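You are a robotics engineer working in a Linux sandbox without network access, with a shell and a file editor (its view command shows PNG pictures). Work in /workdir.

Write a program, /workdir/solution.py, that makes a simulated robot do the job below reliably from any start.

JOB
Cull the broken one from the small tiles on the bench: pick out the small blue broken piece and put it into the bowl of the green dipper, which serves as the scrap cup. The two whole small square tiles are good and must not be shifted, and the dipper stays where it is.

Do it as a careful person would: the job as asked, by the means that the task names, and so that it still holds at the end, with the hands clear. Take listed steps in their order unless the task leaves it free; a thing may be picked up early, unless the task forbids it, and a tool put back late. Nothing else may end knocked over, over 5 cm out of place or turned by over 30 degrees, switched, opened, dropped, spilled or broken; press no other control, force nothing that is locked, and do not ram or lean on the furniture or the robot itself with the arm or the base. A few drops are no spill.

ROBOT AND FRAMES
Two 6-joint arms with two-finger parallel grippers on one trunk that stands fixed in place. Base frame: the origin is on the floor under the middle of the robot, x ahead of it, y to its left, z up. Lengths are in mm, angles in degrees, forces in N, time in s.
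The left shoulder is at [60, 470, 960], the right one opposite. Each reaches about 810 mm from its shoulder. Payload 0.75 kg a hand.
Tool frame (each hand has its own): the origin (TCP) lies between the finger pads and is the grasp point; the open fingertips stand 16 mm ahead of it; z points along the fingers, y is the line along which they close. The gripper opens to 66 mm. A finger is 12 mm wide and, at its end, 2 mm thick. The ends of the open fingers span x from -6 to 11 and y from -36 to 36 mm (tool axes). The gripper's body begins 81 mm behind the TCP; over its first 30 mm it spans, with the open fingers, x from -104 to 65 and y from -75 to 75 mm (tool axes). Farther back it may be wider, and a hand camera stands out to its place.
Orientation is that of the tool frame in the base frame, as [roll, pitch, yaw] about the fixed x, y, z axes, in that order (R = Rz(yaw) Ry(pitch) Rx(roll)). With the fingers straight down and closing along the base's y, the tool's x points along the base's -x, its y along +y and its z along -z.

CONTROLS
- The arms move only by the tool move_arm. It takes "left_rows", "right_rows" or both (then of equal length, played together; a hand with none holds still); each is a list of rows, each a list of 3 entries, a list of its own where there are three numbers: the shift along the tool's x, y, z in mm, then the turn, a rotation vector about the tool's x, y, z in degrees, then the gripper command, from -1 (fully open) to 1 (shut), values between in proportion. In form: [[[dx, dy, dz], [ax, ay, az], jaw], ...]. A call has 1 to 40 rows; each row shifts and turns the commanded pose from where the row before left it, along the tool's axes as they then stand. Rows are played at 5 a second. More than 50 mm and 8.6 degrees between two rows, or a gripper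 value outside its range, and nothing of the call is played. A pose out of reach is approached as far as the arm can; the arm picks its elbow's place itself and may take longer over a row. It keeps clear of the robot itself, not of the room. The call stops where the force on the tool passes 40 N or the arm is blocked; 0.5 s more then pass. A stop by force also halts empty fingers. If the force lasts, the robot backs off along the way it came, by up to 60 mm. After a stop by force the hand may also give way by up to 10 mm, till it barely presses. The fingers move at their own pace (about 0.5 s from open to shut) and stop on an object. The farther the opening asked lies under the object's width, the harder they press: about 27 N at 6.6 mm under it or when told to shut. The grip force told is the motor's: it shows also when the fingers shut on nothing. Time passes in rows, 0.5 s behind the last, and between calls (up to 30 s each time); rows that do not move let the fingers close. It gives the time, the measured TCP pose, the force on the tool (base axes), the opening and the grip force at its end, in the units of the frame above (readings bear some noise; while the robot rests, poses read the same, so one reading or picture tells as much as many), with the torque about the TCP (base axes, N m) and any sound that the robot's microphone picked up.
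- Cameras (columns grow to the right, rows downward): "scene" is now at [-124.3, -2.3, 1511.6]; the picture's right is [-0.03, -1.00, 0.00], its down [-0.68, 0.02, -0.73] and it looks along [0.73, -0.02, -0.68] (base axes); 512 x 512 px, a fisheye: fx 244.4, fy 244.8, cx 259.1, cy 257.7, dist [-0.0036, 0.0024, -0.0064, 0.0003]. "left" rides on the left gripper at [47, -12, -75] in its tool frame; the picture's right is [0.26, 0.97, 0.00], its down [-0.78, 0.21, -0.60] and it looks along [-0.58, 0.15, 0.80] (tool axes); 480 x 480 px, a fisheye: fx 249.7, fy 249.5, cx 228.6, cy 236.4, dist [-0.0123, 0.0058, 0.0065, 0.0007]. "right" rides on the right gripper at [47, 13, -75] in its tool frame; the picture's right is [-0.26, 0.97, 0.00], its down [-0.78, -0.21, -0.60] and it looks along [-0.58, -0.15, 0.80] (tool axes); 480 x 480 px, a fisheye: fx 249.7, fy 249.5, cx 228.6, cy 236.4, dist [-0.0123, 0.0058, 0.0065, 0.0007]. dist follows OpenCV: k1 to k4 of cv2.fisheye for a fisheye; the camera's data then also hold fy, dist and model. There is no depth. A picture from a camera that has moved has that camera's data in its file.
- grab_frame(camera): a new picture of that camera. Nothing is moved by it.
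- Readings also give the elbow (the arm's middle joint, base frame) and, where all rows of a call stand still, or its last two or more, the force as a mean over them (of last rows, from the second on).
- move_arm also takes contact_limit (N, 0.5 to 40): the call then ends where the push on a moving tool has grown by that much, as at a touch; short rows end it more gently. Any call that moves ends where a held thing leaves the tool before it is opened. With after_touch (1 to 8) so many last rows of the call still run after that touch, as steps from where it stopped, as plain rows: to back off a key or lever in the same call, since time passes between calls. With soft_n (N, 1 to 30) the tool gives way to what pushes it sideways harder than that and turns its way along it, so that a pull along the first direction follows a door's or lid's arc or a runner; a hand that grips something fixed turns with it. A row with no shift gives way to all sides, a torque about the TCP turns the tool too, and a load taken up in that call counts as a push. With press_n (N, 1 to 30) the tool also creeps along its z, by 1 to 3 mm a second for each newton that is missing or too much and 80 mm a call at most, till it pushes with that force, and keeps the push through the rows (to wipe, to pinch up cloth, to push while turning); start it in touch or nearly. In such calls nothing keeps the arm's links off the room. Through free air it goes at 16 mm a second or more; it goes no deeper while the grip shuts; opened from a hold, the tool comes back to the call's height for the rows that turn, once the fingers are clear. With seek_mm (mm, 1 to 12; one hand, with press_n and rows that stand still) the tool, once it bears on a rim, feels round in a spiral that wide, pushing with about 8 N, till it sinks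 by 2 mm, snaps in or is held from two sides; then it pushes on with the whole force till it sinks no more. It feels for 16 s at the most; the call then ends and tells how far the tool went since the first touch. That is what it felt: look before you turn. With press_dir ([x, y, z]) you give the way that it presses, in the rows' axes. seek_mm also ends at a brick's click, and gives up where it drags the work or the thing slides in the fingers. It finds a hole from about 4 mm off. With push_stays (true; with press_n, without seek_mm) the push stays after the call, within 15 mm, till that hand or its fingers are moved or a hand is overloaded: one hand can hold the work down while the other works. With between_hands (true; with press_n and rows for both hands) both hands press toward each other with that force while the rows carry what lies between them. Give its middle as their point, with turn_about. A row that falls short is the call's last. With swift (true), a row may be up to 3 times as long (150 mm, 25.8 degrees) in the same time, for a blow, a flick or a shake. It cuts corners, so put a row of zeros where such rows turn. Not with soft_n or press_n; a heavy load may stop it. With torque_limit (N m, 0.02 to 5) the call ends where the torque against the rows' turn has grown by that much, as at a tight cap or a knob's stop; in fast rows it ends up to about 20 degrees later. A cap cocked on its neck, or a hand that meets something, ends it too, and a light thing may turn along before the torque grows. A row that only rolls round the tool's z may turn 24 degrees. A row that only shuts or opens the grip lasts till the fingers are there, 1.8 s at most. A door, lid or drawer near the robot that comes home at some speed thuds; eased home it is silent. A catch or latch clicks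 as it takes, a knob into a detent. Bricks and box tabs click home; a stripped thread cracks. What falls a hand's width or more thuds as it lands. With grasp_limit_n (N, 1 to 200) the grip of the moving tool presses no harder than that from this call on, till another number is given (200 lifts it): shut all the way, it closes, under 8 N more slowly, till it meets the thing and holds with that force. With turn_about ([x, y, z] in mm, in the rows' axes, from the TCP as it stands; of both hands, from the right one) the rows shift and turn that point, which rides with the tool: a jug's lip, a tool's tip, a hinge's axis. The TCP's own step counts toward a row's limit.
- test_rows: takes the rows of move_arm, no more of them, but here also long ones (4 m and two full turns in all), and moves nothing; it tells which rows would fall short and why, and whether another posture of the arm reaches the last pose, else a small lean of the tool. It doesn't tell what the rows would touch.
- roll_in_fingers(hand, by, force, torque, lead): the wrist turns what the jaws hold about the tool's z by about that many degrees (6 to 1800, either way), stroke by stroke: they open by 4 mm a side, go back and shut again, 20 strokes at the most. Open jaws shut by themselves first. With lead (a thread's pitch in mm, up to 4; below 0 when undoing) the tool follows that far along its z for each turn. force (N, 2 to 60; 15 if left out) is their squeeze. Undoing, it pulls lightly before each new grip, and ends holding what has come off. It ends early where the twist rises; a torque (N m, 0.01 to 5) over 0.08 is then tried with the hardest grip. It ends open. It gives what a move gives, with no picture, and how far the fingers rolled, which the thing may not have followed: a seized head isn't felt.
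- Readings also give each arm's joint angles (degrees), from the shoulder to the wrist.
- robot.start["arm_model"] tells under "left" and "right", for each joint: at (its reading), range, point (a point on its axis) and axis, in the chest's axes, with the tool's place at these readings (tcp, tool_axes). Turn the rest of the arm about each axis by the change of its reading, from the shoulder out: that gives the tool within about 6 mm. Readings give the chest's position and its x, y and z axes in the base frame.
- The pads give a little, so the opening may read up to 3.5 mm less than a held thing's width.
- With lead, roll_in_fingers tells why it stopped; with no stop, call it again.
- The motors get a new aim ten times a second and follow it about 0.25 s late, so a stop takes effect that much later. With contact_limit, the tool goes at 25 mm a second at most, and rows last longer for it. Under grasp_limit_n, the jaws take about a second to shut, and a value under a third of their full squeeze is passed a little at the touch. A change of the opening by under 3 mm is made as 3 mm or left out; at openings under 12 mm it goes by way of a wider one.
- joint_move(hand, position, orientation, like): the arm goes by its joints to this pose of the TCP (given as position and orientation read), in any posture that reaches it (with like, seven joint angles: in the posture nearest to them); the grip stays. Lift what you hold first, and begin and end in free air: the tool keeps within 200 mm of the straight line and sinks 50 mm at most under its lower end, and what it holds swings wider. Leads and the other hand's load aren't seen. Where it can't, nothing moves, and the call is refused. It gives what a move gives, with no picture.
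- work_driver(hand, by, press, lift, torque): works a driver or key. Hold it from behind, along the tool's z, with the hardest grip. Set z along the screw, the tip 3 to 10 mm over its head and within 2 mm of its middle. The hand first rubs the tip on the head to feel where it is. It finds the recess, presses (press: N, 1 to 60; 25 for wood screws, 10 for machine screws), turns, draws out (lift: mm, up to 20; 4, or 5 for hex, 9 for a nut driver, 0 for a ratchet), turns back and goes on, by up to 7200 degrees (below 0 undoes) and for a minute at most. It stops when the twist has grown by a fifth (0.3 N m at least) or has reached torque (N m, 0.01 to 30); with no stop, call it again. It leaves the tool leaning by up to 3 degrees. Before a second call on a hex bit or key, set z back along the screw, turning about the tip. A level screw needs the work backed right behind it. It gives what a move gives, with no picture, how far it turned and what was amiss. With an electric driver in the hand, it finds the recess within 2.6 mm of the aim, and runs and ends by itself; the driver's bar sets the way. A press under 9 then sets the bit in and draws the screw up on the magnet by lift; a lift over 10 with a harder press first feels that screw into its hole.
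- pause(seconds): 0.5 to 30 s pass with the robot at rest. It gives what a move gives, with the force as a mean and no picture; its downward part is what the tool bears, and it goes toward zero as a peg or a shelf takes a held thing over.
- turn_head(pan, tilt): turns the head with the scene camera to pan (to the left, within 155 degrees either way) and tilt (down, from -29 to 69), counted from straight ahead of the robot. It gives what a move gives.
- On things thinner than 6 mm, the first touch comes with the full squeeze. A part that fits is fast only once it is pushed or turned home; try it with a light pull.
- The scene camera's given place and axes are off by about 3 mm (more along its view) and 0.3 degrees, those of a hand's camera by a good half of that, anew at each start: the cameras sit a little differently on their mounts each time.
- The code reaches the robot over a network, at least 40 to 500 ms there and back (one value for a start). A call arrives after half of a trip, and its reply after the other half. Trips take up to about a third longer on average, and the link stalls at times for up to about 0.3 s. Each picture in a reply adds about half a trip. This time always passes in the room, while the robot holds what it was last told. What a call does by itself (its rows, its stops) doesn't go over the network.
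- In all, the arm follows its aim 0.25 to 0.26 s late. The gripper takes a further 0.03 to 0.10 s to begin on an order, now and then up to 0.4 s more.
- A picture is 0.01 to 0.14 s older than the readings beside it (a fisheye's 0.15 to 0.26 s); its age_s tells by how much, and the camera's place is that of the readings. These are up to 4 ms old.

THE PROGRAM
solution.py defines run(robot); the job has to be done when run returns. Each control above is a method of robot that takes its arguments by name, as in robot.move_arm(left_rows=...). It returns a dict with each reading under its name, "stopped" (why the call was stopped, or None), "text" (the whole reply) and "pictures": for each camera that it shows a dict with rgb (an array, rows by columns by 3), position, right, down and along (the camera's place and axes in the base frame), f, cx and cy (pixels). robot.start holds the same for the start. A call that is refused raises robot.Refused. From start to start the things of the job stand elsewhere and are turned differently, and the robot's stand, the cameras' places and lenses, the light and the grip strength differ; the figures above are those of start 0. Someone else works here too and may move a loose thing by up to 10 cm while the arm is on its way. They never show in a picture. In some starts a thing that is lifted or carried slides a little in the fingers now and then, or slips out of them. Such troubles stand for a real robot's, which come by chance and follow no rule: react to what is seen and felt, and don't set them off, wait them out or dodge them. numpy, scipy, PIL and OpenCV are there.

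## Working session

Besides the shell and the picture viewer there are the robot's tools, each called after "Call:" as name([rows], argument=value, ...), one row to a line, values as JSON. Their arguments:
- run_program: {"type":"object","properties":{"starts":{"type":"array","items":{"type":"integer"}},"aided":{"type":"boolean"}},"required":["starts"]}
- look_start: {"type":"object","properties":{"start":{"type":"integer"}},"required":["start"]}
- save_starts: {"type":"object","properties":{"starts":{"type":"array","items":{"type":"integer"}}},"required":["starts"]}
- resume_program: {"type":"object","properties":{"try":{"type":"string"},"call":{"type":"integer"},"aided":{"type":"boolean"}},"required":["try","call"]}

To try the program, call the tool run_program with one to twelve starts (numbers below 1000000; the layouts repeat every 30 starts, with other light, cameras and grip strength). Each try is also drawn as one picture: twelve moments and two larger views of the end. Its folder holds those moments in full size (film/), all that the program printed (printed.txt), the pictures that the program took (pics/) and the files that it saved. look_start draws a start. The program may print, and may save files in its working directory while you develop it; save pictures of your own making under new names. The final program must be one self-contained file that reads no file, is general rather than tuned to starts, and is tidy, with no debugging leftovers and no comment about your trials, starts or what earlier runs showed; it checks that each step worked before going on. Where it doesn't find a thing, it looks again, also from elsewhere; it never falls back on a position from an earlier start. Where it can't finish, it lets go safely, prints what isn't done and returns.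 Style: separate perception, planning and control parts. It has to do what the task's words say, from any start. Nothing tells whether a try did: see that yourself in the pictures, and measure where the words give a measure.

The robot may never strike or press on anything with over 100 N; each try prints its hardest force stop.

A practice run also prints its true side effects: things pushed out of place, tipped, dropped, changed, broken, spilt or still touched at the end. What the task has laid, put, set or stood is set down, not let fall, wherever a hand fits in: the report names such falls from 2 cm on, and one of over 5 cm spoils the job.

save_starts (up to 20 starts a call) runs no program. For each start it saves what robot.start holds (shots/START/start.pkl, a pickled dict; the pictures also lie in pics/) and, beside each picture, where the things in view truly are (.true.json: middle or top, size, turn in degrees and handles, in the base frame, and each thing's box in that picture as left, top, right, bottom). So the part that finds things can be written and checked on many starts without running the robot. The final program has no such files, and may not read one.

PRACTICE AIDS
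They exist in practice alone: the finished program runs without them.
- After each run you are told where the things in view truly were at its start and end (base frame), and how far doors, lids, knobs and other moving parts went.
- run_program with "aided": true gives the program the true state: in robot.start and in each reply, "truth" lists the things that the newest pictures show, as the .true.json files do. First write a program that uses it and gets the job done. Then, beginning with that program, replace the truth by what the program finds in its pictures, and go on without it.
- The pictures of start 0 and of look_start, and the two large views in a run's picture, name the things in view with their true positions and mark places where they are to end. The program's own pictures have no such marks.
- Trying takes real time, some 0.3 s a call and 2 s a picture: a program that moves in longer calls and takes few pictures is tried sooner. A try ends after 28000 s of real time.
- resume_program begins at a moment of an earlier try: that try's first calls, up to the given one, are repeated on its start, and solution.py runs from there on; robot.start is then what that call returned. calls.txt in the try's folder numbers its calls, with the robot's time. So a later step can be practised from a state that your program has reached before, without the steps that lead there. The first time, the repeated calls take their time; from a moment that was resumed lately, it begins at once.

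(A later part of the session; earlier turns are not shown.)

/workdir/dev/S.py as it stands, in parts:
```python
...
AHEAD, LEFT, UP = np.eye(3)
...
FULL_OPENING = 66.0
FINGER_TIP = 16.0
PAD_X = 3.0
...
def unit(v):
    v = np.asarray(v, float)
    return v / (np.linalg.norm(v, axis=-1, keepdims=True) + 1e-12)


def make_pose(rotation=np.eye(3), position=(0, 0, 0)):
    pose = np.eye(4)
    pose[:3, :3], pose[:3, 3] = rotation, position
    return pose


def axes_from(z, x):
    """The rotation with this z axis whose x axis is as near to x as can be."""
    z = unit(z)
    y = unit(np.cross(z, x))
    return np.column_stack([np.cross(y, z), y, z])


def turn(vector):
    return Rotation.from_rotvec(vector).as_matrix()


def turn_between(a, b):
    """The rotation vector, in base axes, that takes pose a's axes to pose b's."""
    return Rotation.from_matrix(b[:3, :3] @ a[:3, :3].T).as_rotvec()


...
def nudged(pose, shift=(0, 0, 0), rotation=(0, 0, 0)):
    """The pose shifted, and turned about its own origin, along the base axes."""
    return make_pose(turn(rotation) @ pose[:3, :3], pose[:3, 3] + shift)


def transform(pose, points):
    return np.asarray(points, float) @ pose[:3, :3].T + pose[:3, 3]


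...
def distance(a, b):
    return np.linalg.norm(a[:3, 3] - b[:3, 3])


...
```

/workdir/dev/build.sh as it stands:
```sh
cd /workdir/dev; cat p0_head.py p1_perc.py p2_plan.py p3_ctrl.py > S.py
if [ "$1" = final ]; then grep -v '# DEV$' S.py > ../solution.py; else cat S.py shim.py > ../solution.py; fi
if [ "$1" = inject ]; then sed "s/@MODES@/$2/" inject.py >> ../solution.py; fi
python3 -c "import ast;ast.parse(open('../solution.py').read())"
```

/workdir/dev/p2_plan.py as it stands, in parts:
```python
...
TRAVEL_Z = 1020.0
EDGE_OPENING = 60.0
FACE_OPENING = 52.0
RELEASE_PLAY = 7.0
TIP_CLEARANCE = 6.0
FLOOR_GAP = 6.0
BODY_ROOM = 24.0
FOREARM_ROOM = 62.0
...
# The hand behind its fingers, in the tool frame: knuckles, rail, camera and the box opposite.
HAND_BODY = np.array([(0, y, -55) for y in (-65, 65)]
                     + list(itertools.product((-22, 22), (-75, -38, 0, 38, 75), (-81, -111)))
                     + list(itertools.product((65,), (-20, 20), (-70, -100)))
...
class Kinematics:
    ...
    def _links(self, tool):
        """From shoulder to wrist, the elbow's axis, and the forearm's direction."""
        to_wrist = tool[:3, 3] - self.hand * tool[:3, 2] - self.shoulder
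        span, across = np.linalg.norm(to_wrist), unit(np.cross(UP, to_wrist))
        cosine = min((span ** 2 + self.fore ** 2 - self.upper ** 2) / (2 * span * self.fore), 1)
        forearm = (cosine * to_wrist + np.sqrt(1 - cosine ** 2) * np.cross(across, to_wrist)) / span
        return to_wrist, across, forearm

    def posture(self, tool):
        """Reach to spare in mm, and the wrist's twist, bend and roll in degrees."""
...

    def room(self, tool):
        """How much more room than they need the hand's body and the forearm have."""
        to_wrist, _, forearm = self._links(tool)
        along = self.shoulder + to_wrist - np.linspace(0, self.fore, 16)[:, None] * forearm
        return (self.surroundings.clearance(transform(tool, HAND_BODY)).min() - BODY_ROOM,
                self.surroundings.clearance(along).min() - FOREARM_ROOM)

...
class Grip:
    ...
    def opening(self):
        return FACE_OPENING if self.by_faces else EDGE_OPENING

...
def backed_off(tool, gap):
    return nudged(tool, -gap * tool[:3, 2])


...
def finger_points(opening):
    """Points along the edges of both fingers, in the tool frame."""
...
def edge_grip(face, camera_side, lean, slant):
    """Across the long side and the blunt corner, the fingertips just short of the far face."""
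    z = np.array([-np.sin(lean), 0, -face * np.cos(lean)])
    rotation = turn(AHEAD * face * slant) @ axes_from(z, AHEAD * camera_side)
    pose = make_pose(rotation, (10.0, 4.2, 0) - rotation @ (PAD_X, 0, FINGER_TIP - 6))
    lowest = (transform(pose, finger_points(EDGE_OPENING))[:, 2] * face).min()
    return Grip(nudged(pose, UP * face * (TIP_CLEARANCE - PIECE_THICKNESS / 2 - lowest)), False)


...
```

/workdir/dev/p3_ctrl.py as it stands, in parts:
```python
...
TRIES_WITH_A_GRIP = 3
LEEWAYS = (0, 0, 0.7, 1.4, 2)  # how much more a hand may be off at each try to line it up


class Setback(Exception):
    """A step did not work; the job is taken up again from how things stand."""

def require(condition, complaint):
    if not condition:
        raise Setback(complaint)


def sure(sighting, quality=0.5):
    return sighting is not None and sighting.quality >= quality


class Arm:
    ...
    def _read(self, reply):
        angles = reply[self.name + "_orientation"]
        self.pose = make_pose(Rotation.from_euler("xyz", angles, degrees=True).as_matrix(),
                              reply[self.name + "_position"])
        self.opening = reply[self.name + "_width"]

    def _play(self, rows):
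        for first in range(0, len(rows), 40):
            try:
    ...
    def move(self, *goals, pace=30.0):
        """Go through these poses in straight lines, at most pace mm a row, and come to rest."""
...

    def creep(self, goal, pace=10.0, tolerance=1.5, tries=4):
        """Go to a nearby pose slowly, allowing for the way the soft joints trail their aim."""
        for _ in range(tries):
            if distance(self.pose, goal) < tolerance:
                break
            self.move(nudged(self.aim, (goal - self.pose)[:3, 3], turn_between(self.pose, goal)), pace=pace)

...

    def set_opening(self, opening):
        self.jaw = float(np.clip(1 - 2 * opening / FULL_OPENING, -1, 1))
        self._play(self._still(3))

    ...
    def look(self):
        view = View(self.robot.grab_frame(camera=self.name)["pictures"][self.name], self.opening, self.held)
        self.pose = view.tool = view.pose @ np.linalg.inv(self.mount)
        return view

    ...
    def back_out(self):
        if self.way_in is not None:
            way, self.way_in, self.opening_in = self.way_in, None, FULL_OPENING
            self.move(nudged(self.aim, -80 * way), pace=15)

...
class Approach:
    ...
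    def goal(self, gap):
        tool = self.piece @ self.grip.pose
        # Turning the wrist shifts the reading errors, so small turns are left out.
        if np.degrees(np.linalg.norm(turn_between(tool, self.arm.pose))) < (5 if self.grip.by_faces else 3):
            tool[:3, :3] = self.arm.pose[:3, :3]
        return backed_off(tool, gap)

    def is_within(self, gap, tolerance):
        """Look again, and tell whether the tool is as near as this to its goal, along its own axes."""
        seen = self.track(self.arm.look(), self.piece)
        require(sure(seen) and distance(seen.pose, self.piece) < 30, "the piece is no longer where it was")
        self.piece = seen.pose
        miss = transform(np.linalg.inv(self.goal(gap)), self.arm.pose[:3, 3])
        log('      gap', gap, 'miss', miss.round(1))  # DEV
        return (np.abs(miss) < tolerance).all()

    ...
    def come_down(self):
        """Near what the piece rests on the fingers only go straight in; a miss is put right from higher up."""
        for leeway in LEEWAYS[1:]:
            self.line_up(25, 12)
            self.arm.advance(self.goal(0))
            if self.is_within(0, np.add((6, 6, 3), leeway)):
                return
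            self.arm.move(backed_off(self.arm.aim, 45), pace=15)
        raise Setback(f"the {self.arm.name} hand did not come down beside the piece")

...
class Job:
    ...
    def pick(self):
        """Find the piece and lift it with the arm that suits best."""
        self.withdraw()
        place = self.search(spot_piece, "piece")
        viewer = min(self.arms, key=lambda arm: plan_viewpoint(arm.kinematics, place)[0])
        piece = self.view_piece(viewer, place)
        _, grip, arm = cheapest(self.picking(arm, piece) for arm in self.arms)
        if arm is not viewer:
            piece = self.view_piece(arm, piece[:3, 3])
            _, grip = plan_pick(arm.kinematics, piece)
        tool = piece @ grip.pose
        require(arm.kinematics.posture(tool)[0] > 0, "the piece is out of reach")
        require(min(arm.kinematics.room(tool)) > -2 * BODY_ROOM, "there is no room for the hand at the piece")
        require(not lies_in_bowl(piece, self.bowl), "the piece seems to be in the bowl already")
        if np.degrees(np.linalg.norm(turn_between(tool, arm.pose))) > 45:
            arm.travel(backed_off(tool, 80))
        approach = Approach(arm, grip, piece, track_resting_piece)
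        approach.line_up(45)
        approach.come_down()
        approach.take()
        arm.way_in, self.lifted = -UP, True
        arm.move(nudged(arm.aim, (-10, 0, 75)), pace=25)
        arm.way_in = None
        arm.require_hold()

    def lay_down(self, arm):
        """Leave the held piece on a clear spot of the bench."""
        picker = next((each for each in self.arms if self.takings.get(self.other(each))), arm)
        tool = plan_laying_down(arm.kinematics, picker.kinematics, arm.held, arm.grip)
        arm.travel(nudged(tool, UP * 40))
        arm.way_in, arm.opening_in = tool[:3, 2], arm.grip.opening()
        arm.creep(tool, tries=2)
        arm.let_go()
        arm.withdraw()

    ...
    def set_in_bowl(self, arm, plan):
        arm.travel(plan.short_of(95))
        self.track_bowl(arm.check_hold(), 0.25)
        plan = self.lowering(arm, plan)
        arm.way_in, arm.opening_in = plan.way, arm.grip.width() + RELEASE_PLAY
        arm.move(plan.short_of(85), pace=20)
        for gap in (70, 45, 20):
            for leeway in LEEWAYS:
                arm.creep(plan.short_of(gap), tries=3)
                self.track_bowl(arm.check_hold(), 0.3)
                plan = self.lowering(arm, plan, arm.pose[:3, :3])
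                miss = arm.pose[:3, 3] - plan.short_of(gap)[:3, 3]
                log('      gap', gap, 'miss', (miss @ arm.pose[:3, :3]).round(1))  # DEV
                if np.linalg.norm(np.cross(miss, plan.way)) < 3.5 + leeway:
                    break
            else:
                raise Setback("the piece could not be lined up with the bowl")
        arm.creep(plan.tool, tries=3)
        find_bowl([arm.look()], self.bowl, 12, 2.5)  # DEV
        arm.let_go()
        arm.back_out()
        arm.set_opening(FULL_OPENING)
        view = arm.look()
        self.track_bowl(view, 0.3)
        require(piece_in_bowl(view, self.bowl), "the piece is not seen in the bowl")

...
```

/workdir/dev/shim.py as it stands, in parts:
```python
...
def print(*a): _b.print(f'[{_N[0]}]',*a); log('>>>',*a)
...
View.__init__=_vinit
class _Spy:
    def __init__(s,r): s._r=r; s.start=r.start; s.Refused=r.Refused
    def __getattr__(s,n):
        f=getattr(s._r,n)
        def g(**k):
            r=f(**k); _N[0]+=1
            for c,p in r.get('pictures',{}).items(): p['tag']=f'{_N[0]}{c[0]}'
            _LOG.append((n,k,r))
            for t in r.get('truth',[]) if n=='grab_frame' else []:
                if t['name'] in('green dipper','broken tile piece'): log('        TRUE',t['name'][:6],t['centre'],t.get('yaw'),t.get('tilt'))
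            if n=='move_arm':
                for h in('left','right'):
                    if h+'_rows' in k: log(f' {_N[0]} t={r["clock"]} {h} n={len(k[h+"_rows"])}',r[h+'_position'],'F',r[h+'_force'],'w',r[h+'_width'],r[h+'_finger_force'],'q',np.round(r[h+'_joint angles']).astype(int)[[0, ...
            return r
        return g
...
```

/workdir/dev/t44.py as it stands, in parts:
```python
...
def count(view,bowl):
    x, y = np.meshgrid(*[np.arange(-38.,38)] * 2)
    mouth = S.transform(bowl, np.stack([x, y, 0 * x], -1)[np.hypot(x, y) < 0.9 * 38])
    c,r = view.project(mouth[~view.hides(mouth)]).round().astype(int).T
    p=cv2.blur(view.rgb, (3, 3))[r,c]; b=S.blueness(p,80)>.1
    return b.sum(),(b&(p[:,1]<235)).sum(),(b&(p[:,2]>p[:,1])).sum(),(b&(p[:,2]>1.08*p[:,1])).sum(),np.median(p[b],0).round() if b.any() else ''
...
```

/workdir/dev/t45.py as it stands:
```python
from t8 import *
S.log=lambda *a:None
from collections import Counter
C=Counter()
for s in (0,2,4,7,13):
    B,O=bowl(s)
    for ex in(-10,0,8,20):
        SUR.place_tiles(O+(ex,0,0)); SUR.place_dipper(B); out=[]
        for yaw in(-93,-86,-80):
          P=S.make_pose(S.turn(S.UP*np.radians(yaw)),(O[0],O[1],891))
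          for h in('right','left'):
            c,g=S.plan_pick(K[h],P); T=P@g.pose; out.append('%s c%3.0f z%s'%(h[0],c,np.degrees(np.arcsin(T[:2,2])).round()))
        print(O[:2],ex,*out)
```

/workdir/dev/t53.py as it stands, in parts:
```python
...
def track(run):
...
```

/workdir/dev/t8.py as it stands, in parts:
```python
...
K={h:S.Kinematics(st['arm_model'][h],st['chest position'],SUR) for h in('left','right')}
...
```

```bash
cd /workdir/dev; cp p1_perc.py p1_perc.bak15; cp p2_plan.py p2_plan.bak15; cp p3_ctrl.py p3_ctrl.bak15; python3 - <<'E'
import re
p=open('p2_plan.py').read()
def rep(s,a,b):
    assert s.count(a)==1,(a,s.count(a)); return s.replace(a,b)
p=rep(p,"EDGE_OPENING = 60.0\n","")
p=rep(p,"TIP_CLEARANCE = 6.0\n","TIP_CLEARANCE = 6.0\nSIDESTEP = 5.0  # of a slanted edge grip, to the side that the hand's body leans to\n")
p=rep(p,"return FACE_OPENING if self.by_faces else EDGE_OPENING","return FACE_OPENING if self.by_faces else FULL_OPENING")
p=rep(p,"""    pose = make_pose(rotation, (10.0, 4.2, 0) - rotation @ (PAD_X, 0, FINGER_TIP - 6))
    lowest = (transform(pose, finger_points(EDGE_OPENING))[:, 2] * face).min()""",
"""    middle = (10.0, 4.2 - SIDESTEP * np.sign(slant), 0)
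    pose = make_pose(rotation, middle - rotation @ (PAD_X, 0, FINGER_TIP - 6))
    lowest = (transform(pose, finger_points(FULL_OPENING))[:, 2] * face).min()""")
p=rep(p,"""    def room(self, tool):""","""    def elevation(self, tool):
        \"\"\"The upper arm's angle above the level.\"\"\"
        to_wrist, across, forearm = self._links(tool)
        upper = to_wrist - self.fore * forearm
        return np.arctan2(upper[2], upper @ np.cross(across, UP))

    def swung(self, tool, angle):
        \"\"\"Where the tool gets to if the shoulder alone raises the arm by this angle.\"\"\"
        return make_pose(turn(-angle * self._links(tool)[1]), self.shoulder) @ nudged(tool, -self.shoulder)

    def shoulder_torque(self, tool, force, moment):
        \"\"\"The torque in N m with which this load on the tool would raise the arm.\"\"\"
        return -(np.cross(tool[:3, 3] - self.shoulder, force) / 1000 + moment) @ self._links(tool)[1]

    def room(self, tool):""")
open('p2_plan.py','w').write(p)
c=open('p3_ctrl.py').read()
c=rep(c,"""to line it up

""","""to line it up
SHOULDER_PLAY = np.radians(1.6)  # a rising aim is at least this far ahead before the shoulder follows
CONTACT_TORQUE = 5.6  # N m at the shoulder; its friction alone stays below that

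""")
c=rep(c,"""        self.opening = reply[self.name + "_width"]
""","""        self.opening = reply[self.name + "_width"]
        load = reply[self.name + "_force"], reply[self.name + "_moment"]
        self.bears = self.kinematics.shoulder_torque(self.pose, *load) > CONTACT_TORQUE
""")
a=c.index("    def creep("); b=c.index("    def set_opening")
c=c[:a]+'''    def step(self, shift, rotation=(0, 0, 0), pace=10.0):
        """Move by so much. The shoulder's play is taken up first, or the hand would swerve."""
        at, aimed, wanted = map(self.kinematics.elevation, (self.pose, self.aim, nudged(self.aim, shift, rotation)))
        swing = 0
        if abs(wanted - aimed) > SHOULDER_PLAY / 10:
            swing = max(at + SHOULDER_PLAY - aimed, 0) if wanted > aimed else min(at - aimed, 0)
        ready = self.kinematics.swung(self.aim, swing)
        self.move(ready, nudged(ready, shift, rotation), pace=pace)

    def creep(self, goal, tolerance=1.5, tries=4):
        """Go to a nearby pose slowly, allowing for the way the soft joints trail their aim."""
        for _ in range(tries):
            if distance(self.pose, goal) < tolerance:
                break
            self.step((goal - self.pose)[:3, 3], turn_between(self.pose, goal))
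            if self.bears:
                break

    def advance(self, goal):
        """Go on in till level with a pose or in touch, in ever shorter steps, the last ones straight."""
        for _ in range(10):
            rest = (goal - self.pose)[:3, 3]
            if rest @ self.way_in < 1.2 or self.bears:
                break
            self.step(0.6 * rest if rest @ self.way_in > 4 else 2 * self.way_in)

'''+c[b:]
c=rep(c,"self.move(nudged(self.aim, -80 * way), pace=15)","self.step(-65 * way, pace=15)")
c=rep(c,"< (5 if self.grip.by_faces else 3)","< (5 if self.grip.by_faces else 2.5)")
c=rep(c,"""        seen = self.track(self.arm.look(), self.piece)
        require(sure(seen) and""","""        require(not self.arm.bears, f"the {self.arm.name} hand has come up against something")
        seen = self.track(self.arm.look(), self.piece)
        require(sure(seen) and""")
c=rep(c,"self.arm.move(backed_off(self.arm.aim, 45), pace=15)","self.arm.step(-25 * self.arm.way_in)")
c=rep(c,"arm.move(nudged(arm.aim, (-10, 0, 75)), pace=25)","arm.step((-8, 0, 55), pace=20)")
c=rep(c,"        arm.creep(plan.tool, tries=3)\n","        arm.advance(plan.tool)\n")
open('p3_ctrl.py','w').write(c)
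s=open('shim.py').read()
s=rep(s,"'q',np.round(","'T%.1f'%_tq(r,h),'q',np.round(")
s=rep(s,"class _Spy:","""def _tq(r,h):
    p=np.array(r[h+'_position'])-(60,470 if h=='left' else -470,960)
    return (np.cross(p,r[h+'_force'])/1000+r[h+'_moment'])@unit(np.cross(p,UP))
class _Spy:""")
open('shim.py','w').write(s)
E
sh build.sh; python3 t45.py; python3 - <<'E'
from t8 import *
np.set_printoptions(precision=2)
k=K['right']; T=S.make_pose(S.axes_from(-S.UP,-S.AHEAD),(500,-180,910))
G=k.swung(T,np.radians(2)); print(G[:3,3],np.degrees(k.elevation(G)-k.elevation(T)),k.posture(T),k.posture(G),k.shoulder_torque(T,[0,0,10],np.zeros(3)))
E
```

```text
[ 500. -130.] -10 r c 70 z[ 6. 15.] l c518 z[  1. -45.] r c101 z[ 4. 15.] l c428 z[  6. -45.] r c121 z[ 2. 16.] l c377 z[ 11. -43.]
[ 500. -130.] 0 r c 33 z[ 6. 15.] l c495 z[  1. -45.] r c 54 z[ 4. 15.] l c427 z[  6. -45.] r c 68 z[ 2. 16.] l c377 z[ 11. -43.]
[ 500. -130.] 8 r c 11 z[ 6. 15.] l c495 z[  1. -45.] r c 30 z[ 4. 15.] l c427 z[  6. -45.] r c 44 z[ 2. 16.] l c377 z[ 11. -43.]
[ 500. -130.] 20 r c  8 z[ 1. 15.] l c495 z[  1. -45.] r c 12 z[ 4. 15.] l c427 z[  6. -45.] r c 12 z[ 2. 16.] l c377 z[ 11. -43.]
[ 550. -130.] -10 r c 70 z[ 6. 15.] l c747 z[  1. -45.] r c101 z[ 4. 15.] l c641 z[  6. -45.] r c121 z[ 2. 16.] l c594 z[ 11. -43.]
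[ 550. -130.] 0 r c 33 z[ 6. 15.] l c724 z[  1. -45.] r c 54 z[ 4. 15.] l c641 z[  6. -45.] r c 68 z[ 2. 16.] l c594 z[ 11. -43.]
[ 550. -130.] 8 r c 11 z[ 6. 15.] l c724 z[  1. -45.] r c 30 z[ 4. 15.] l c641 z[  6. -45.] r c 44 z[ 2. 16.] l c594 z[ 11. -43.]
[ 550. -130.] 20 r c 11 z[ 6. 15.] l c724 z[  1. -45.] r c 12 z[ 4. 15.] l c641 z[  6. -45.] r c 12 z[ 2. 16.] l c594 z[ 11. -43.]
[ 450. -130.] -10 r c 70 z[ 6. 15.] l c354 z[  1. -45.] r c100 z[ 4. 15.] l c276 z[  6. -45.] r c121 z[ 2. 16.] l c255 z[ 11. -43.]
[ 450. -130.] 0 r c 32 z[ 6. 15.] l c346 z[  1. -45.] r c 53 z[ 4. 15.] l c276 z[  6. -45.] r c 68 z[ 2. 16.] l c255 z[ 11. -43.]
[ 450. -130.] 8 r c 11 z[ 6. 15.] l c346 z[  1. -45.] r c 29 z[ 4. 15.] l c276 z[  6. -45.] r c 44 z[ 2. 16.] l c255 z[ 11. -43.]
[ 450. -130.] 20 r c  8 z[ 1. 15.] l c346 z[  1. -45.] r c 11 z[ 4. 15.] l c276 z[  6. -45.] r c 12 z[ 2. 16.] l c255 z[ 11. -43.]
[ 450. -180.] -10 r c 70 z[ 6. 15.] l c548 z[  1. -45.] r c101 z[ 4. 15.] l c469 z[  6. -45.] r c121 z[ 2. 16.] l c436 z[ 11. -43.]
[ 450. -180.] 0 r c 33 z[ 6. 15.] l c525 z[  1. -45.] r c 54 z[ 4. 15.] l c469 z[  6. -45.] r c 69 z[ 2. 16.] l c436 z[ 11. -43.]
[ 450. -180.] 8 r c 11 z[ 6. 15.] l c525 z[  1. -45.] r c 30 z[ 4. 15.] l c469 z[  6. -45.] r c 45 z[ 2. 16.] l c436 z[ 11. -43.]
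[ 450. -180.] 20 r c  9 z[ 1. 15.] l c525 z[  1. -45.] r c 12 z[ 4. 15.] l c469 z[  6. -45.] r c 13 z[ 2. 16.] l c436 z[ 11. -43.]
[ 500. -180.] -10 r c 71 z[ 6. 15.] l c736 z[  1. -45.] r c101 z[ 4. 15.] l c650 z[  6. -45.] r c121 z[ 2. 16.] l c607 z[ 11. -43.]
[ 500. -180.] 0 r c 33 z[ 6. 15.] l c713 z[  1. -45.] r c 54 z[ 4. 15.] l c650 z[  6. -45.] r c 69 z[ 2. 16.] l c607 z[ 11. -43.]
[ 500. -180.] 8 r c 11 z[ 6. 15.] l c713 z[  1. -45.] r c 30 z[ 4. 15.] l c650 z[  6. -45.] r c 45 z[ 2. 16.] l c607 z[ 11. -43.]
[ 500. -180.] 20 r c  9 z[ 1. 15.] l c713 z[  1. -45.] r c 12 z[ 4. 15.] l c650 z[  6. -45.] r c 13 z[ 2. 16.] l c607 z[ 11. -43.]
[ 501.19 -179.21  928.42] 1.999999999999971 (np.float64(58.13327705664676), np.float64(-5.367077241777302e-16), np.float64(80.28504944554503), np.float64(33.37943443466431)) (np.float64(58.13327705664665), np.float64(0.0), np.float64(80.28504944554507), np.float64(33.37943443466431)) 5.269174603294133
```

```bash
cd /workdir/dev; python3 t8.py > /tmp/t8_old.txt; python3 - <<'E'
def rep(s,a,b):
    assert s.count(a)==1,(a,s.count(a)); return s.replace(a,b)
c=open('p3_ctrl.py').read()
c=rep(c,"""turn_between(self.pose, goal))
            if self.bears:
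                break
""","""turn_between(self.pose, goal))
            require(not self.bears, f"the {self.name} hand has come up against something")
""")
c=rep(c,"""        require(not self.arm.bears, f"the {self.arm.name} hand has come up against something")
""","")
c=rep(c,"if self.is_within(0, np.add((6, 6, 3), leeway)):","if self.is_within(0, np.add((6, 6, 3), leeway)) and not self.arm.bears:")
c=rep(c,"arm.creep(tool, tries=2)","arm.advance(tool)")
open('p3_ctrl.py','w').write(c)
p=open('p2_plan.py').read()
p=rep(p,"""[(0, y, -55) for y in (-65, 65)]
                     + list(itertools.product((-22, 22), (-75, -38, 0, 38, 75), (-81, -111)))""",
"""[(0, y, -45) for y in (-58, 58)]
                     + list(itertools.product((-20, 20), (-76, -38, 0, 38, 76), (-73, -105)))""")
p=rep(p,"BODY_ROOM = 24.0","BODY_ROOM = 21.0")
open('p2_plan.py','w').write(p)
E
sh build.sh; python3 t8.py > /tmp/t8_new.txt; paste -d'\n' /tmp/t8_old.txt /tmp/t8_new.txt | cut -c1-190 | head -64; python3 t45.py | head -4
```

```text
0 [ 55. 181.] -95 | c -46 d  3 r  9 lean 25 roll  -72 view 44 along   5 [15. 37.] | c -52 d 17 r  7 lean 23 roll -160 view  9 along   2 [13. 29.] V 16 -10.0 t2.7
0 [ 55. 181.] -95 | c -46 d  3 r  9 lean 25 roll  -72 view 44 along   5 [ 6. 37.] | c -52 d 17 r  7 lean 23 roll -160 view  9 along   2 [ 9. 29.] V 16 -10.0 t2.8
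1 [ 11. 233.] -113 | c -70 d 24 r 11 lean 15 roll  -18 view 47 along   3 [20. 47.] | c -69 d 26 r 10 lean 12 roll  -73 view 31 along   1 [ 9. 39.] V 12 -10.0 t2.6
1 [ 11. 233.] -113 | c -70 d 24 r 11 lean 15 roll  -18 view 47 along   3 [13. 47.] | c -69 d 25 r 10 lean 12 roll  -73 view 31 along   1 [ 0. 39.] V 12 -10.0 t2.5
2 [ -8. 199.] 81 | c -71 d 24 r 11 lean 22 roll    3 view 43 along  -3 [22. 25.] | c -71 d 25 r 10 lean 22 roll    7 view 42 along  -6 [19. 16.] V 16 -11.0 t1.9
2 [ -8. 199.] 81 | c -71 d 24 r 11 lean 22 roll    3 view 43 along  -3 [13. 25.] | c -71 d 25 r 10 lean 22 roll    7 view 42 along  -6 [10. 16.] V 16 -11.0 t1.9
3 [-11. 168.] 34 | c -55 d 18 r  9 lean 27 roll   15 view 58 along   4 [24. 29.] | c -56 d 17 r  9 lean 23 roll  148 view  5 along   1 [20. 63.] V 16 -10.0 t2.6
3 [-11. 168.] 34 | c -55 d 18 r  9 lean 27 roll   15 view 58 along   4 [17. 29.] | c -56 d 17 r  9 lean 23 roll  148 view  5 along   1 [11. 63.] V 16 -10.0 t2.6
4 [-19. 191.] 68 | c -74 d 25 r 12 lean 16 roll    4 view 31 along  -6 [19. 26.] | c -76 d 27 r 11 lean 12 roll    5 view 33 along  -2 [20. 33.] V 12 -11.0 t2.0
4 [-19. 191.] 68 | c -74 d 25 r 12 lean 16 roll    4 view 31 along  -6 [10. 26.] | c -76 d 27 r 11 lean 12 roll    5 view 33 along  -2 [11. 33.] V 12 -11.0 t2.0
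5 [-13. 172.] 172 | c -72 d 25 r 11 lean 22 roll   65 view 39 along  -6 [20. 89.] | c -73 d 25 r 11 lean 23 roll   17 view 30 along  -7 [19. 87.] V 16 -12.0 t2.3
5 [-13. 172.] 172 | c -72 d 25 r 11 lean 22 roll   65 view 39 along  -6 [11. 89.] | c -73 d 25 r 11 lean 23 roll   17 view 30 along  -7 [10. 87.] V 16 -12.0 t2.3
6 [ 43. 206.] -107 | c -68 d 23 r 10 lean 17 roll  -35 view 48 along   4 [19. 41.] | c -65 d 23 r 11 lean 17 roll  143 view 19 along   4 [18. 43.] V 12 -10.0 t2.8
6 [ 43. 206.] -107 | c -68 d 23 r 10 lean 17 roll  -33 view 48 along   4 [12. 41.] | c -65 d 23 r 11 lean 17 roll  143 view 19 along   4 [10. 43.] V 12 -10.0 t2.7
7 [ 27. 211.] -125 | c -67 d 22 r 10 lean 19 roll  -27 view 48 along   4 [18. 30.] | c -65 d 22 r 10 lean 16 roll  -79 view 31 along   1 [ 9. 19.] V 18 16.0 t2.9
7 [ 27. 211.] -125 | c -66 d 22 r 10 lean 19 roll   -7 view 51 along   2 [16. 28.] | c -65 d 22 r 10 lean 15 roll  -78 view 31 along   1 [ 1. 19.] V 18 16.0 t2.7
8 [ 15. 234.] -62 | c -59 d 15 r  9 lean  9 roll   83 view 40 along   5 [14. 19.] | c -58 d 18 r  8 lean 12 roll  122 view 23 along   8 [14. 24.] V 13 -10.0 t2.1
8 [ 15. 234.] -62 | c -59 d 15 r  9 lean  9 roll   83 view 40 along   5 [ 7. 19.] | c -58 d 13 r  9 lean  9 roll  -92 view 34 along   5 [ 8. 12.] V 12 -10.0 t2.2
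9 [-22. 200.] 63 | c -74 d 25 r 12 lean 16 roll    3 view 38 along  -3 [21. 26.] | c -74 d 26 r 11 lean 14 roll    6 view 38 along  -3 [20. 25.] V 12 -10.0 t2.1
9 [-22. 200.] 63 | c -74 d 25 r 12 lean 16 roll    3 view 38 along  -3 [12. 26.] | c -74 d 26 r 11 lean 14 roll    6 view 38 along  -3 [12. 25.] V 12 -10.0 t2.1
10 [ -3. 214.] -52 | c -58 d 14 r  9 lean  9 roll   85 view 41 along   5 [15. 46.] | c -57 d 19 r  8 lean 13 roll -145 view  5 along   3 [ 7. 23.] V 12 -10.0 t2.2
10 [ -3. 214.] -52 | c -58 d 14 r  9 lean  9 roll   85 view 41 along   5 [ 8. 46.] | c -57 d 19 r  8 lean 13 roll -145 view  5 along   3 [10. 23.] V 12 -10.0 t2.2
11 [ 36. 172.] 95 | c -71 d 23 r 11 lean 23 roll    0 view 40 along  -4 [15.  0.] | c -71 d 25 r 10 lean 22 roll    0 view 40 along  -4 [15. -0.] V 16 -11.0 t1.4
11 [ 36. 172.] 95 | c -71 d 23 r 11 lean 23 roll    0 view 40 along  -4 [10.  0.] | c -71 d 25 r 10 lean 22 roll    0 view 40 along  -4 [ 7. -0.] V 16 -11.0 t1.4
12 [ 13. 189.] 116 | c -74 d 26 r 12 lean 17 roll  -72 view 32 along  -6 [ 6. 20.] | c -75 d 26 r 12 lean 18 roll    2 view 32 along  -6 [16. 28.] V 16 -12.0 t1.8
12 [ 13. 189.] 116 | c -74 d 26 r 12 lean 17 roll  -72 view 32 along  -6 [ 9. 20.] | c -75 d 26 r 12 lean 18 roll    2 view 32 along  -6 [ 7. 28.] V 16 -12.0 t1.8
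13 [ 26. 214.] -136 | c -63 d 21 r 10 lean 24 roll   -4 view 53 along   2 [23. 31.] | c -62 d 20 r 10 lean 21 roll -147 view  4 along  -1 [ 6. 16.] V 23 -11.0 t2.1
13 [ 26. 214.] -136 | c -63 d 21 r 10 lean 24 roll   -4 view 53 along   2 [16. 31.] | c -62 d 20 r 10 lean 21 roll -145 view  4 along  -1 [ 9. 16.] V 20 -11.0 t2.0
14 [ -4. 218.] -45 | c -49 d  5 r  9 lean 17 roll   84 view 40 along   7 [15. 43.] | c -53 d 21 r  6 lean 18 roll  159 view  8 along   5 [17. 43.] V 18 16.0 t2.3
14 [ -4. 218.] -45 | c -49 d  5 r  9 lean 17 roll   84 view 40 along   7 [ 8. 43.] | c -53 d 21 r  6 lean 19 roll -159 view  8 along   5 [5. 3.] V 18 16.0 t2.2
15 [-26. 190.] 76 | c -72 d 24 r 11 lean 21 roll    3 view 40 along  -4 [21. 18.] | c -73 d 26 r 10 lean 21 roll    6 view 39 along  -6 [18. 11.] V 16 -11.0 t2.2
15 [-26. 190.] 76 | c -72 d 24 r 11 lean 21 roll    3 view 40 along  -4 [12. 18.] | c -73 d 26 r 10 lean 21 roll    6 view 39 along  -6 [10. 11.] V 16 -11.0 t2.2
16 [ 52. 237.] -100 | c -60 d 17 r  9 lean 20 roll  -34 view 52 along   7 [19. 32.] | c -60 d 19 r  9 lean 22 roll  140 view 14 along   6 [17. 40.] V 18 16.0 t2.4
16 [ 52. 237.] -100 | c -59 d 18 r 10 lean 22 roll  -26 view 55 along   5 [17. 38.] | c -61 d 19 r 10 lean 17 roll -159 view  1 along  -0 [ 1. 20.] V 18 16.0 t2.2
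17 [ 29. 203.] 105 | c -74 d 25 r 12 lean 19 roll    3 view 33 along  -7 [17. 11.] | c -75 d 26 r 11 lean 17 roll    2 view 34 along  -5 [17. 10.] V 16 -12.0 t1.8
17 [ 29. 203.] 105 | c -74 d 25 r 12 lean 19 roll    3 view 33 along  -7 [ 8. 11.] | c -75 d 26 r 11 lean 17 roll    2 view 34 along  -5 [ 8. 10.] V 16 -12.0 t1.7
18 [ -3. 153.] 110 | c -74 d 24 r 12 lean 20 roll    2 view 33 along  -8 [17. 47.] | c -75 d 26 r 11 lean 19 roll    2 view 33 along  -6 [16. 44.] V 16 -11.0 t2.1
18 [ -3. 153.] 110 | c -74 d 24 r 12 lean 20 roll    2 view 33 along  -8 [ 7. 47.] | c -75 d 26 r 11 lean 19 roll    2 view 33 along  -6 [ 7. 44.] V 16 -11.0 t2.0
19 [  4. 243.] -65 | c -71 d 25 r 10 lean  5 roll   80 view 39 along   3 [13. 33.] | c -71 d 25 r 10 lean  3 roll  -94 view 31 along   3 [14. 28.] V 7 -10.0 t2.6
19 [  4. 243.] -65 | c -71 d 25 r 10 lean  5 roll   80 view 39 along   3 [ 6. 33.] | c -71 d 25 r 10 lean  3 roll  -94 view 31 along   3 [ 7. 28.] V 7 -10.0 t2.7
20 [-21. 188.] -74 | c -59 d 15 r  9 lean 11 roll   87 view 40 along   5 [13. 74.] | c -59 d 15 r  9 lean 10 roll  -87 view 36 along   5 [14. 66.] V 12 -10.0 t2.2
20 [-21. 188.] -74 | c -59 d 15 r  9 lean 11 roll   87 view 40 along   5 [ 5. 74.] | c -59 d 15 r  9 lean 10 roll  -87 view 36 along   5 [ 6. 66.] V 12 -10.0 t2.2
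21 [-26. 152.] 84 | c -73 d 24 r 12 lean 20 roll    4 view 35 along  -7 [18. 26.] | c -75 d 27 r 11 lean 18 roll    4 view 36 along  -5 [17. 25.] V 16 -12.0 t1.9
21 [-26. 152.] 84 | c -73 d 24 r 12 lean 20 roll    4 view 35 along  -7 [ 9. 26.] | c -75 d 27 r 11 lean 18 roll    4 view 36 along  -5 [ 9. 25.] V 16 -12.0 t1.8
22 [ -6. 183.] -44 | c -49 d  5 r  9 lean 16 roll   80 view 38 along   6 [17. 75.] | c -55 d 20 r  7 lean 17 roll -159 view  6 along   4 [17. 32.] V 16 -12.0 t2.8
22 [ -6. 183.] -44 | c -49 d  5 r  9 lean 16 roll   80 view 38 along   6 [ 9. 75.] | c -55 d 20 r  7 lean 17 roll -159 view  6 along   4 [ 8. 32.] V 16 -12.0 t2.6
23 [-17. 242.] -4 | c -57 d 15 r  8 lean 17 roll   59 view 50 along   7 [13. 12.] | c -59 d 19 r  8 lean 13 roll  150 view  5 along   3 [19. 48.] V 12 -10.0 t2.3
23 [-17. 242.] -4 | c -57 d 15 r  8 lean 17 roll   59 view 50 along   7 [10. 12.] | c -59 d 19 r  8 lean 13 roll  150 view  5 along   3 [10. 48.] V 12 -10.0 t2.3
24 [ 10. 182.] 59 | c -69 d 23 r 11 lean 20 roll    4 view 46 along   0 [22. 22.] | c -68 d 22 r 10 lean 22 roll    8 view 45 along  -4 [22. 10.] V 16 -12.0 t1.9
24 [ 10. 182.] 59 | c -69 d 23 r 11 lean 20 roll    4 view 46 along   0 [14. 22.] | c -68 d 22 r 10 lean 22 roll    8 view 45 along  -4 [14. 10.] V 16 -12.0 t1.8
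25 [  5. 144.] -177 | c -66 d 22 r 10 lean 33 roll   -0 view 44 along  -6 [17. 96.] | c -65 d 21 r 10 lean 34 roll    0 view 44 along  -7 [18. 97.] V 20 -14.0 t1.8
25 [  5. 144.] -177 | c -66 d 22 r 10 lean 33 roll   -0 view 44 along  -6 [10. 96.] | c -65 d 21 r 10 lean 34 roll    0 view 44 along  -7 [10. 97.] V 20 -14.0 t1.8
26 [-17. 267.] -90 | c -73 d 25 r 11 lean  7 roll  -30 view 42 along   3 [15. 38.] | c -73 d 26 r 11 lean  5 roll  -73 view 31 along   2 [13. 34.] V 10 -9.0 t3.4
26 [-17. 267.] -90 | c -73 d 25 r 11 lean  8 roll  -29 view 43 along   2 [12. 40.] | c -73 d 26 r 11 lean  5 roll  -73 view 30 along   2 [ 6. 33.] V 10 -9.0 t2.4
27 [  3. 184.] -79 | c -42 d  4 r  8 lean 23 roll  102 view 46 along   6 [12. 41.] | c -47 d 20 r  5 lean 22 roll -160 view 11 along   6 [15. 25.] V 16 -10.0 t2.7
27 [  3. 184.] -79 | c -42 d  4 r  8 lean 25 roll   90 view 45 along   6 [ 3. 55.] | c -47 d 20 r  5 lean 22 roll -160 view 11 along   6 [ 6. 25.] V 16 -10.0 t3.0
28 [ 28. 186.] -132 | c -55 d 16 r 10 lean 30 roll   -1 view 57 along   2 [28. 67.] | c -56 d 16 r 10 lean 27 roll -148 view  4 along  -0 [24. 43.] V 23 12.0 t2.2
28 [ 28. 186.] -132 | c -55 d 16 r 10 lean 30 roll   -1 view 57 along   2 [20. 67.] | c -56 d 16 r 10 lean 27 roll -148 view  4 along  -0 [15. 43.] V 23 12.0 t2.2
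29 [ -8. 200.] 54 | c -74 d 26 r 12 lean 14 roll    4 view 34 along  -4 [16. 19.] | c -75 d 26 r 11 lean 12 roll    6 view 35 along  -2 [20. 22.] V 12 -11.0 t2.1
29 [ -8. 200.] 54 | c -74 d 26 r 12 lean 14 roll    4 view 34 along  -4 [11. 19.] | c -75 d 26 r 11 lean 12 roll    6 view 35 along  -2 [12. 22.] V 12 -11.0 t2.0
[ 500. -130.] -10 r c 60 z[ 6. 15.] l c518 z[  1. -45.] r c 83 z[ 4. 15.] l c429 z[  6. -45.] r c103 z[ 2. 16.] l c366 z[ 11. -43.]
[ 500. -130.] 0 r c 30 z[ 6. 15.] l c495 z[  1. -45.] r c 49 z[ 4. 15.] l c427 z[  6. -45.] r c 62 z[ 2. 16.] l c366 z[ 11. -43.]
[ 500. -130.] 8 r c 11 z[ 6. 15.] l c495 z[  1. -45.] r c 25 z[ 4. 15.] l c427 z[  6. -45.] r c 38 z[ 2. 16.] l c366 z[ 11. -43.]
[ 500. -130.] 20 r c  6 z[ 1. 15.] l c495 z[  1. -45.] r c 12 z[ 4. 15.] l c427 z[  6. -45.] r c 12 z[ 2. 16.] l c366 z[ 11. -43.]
```

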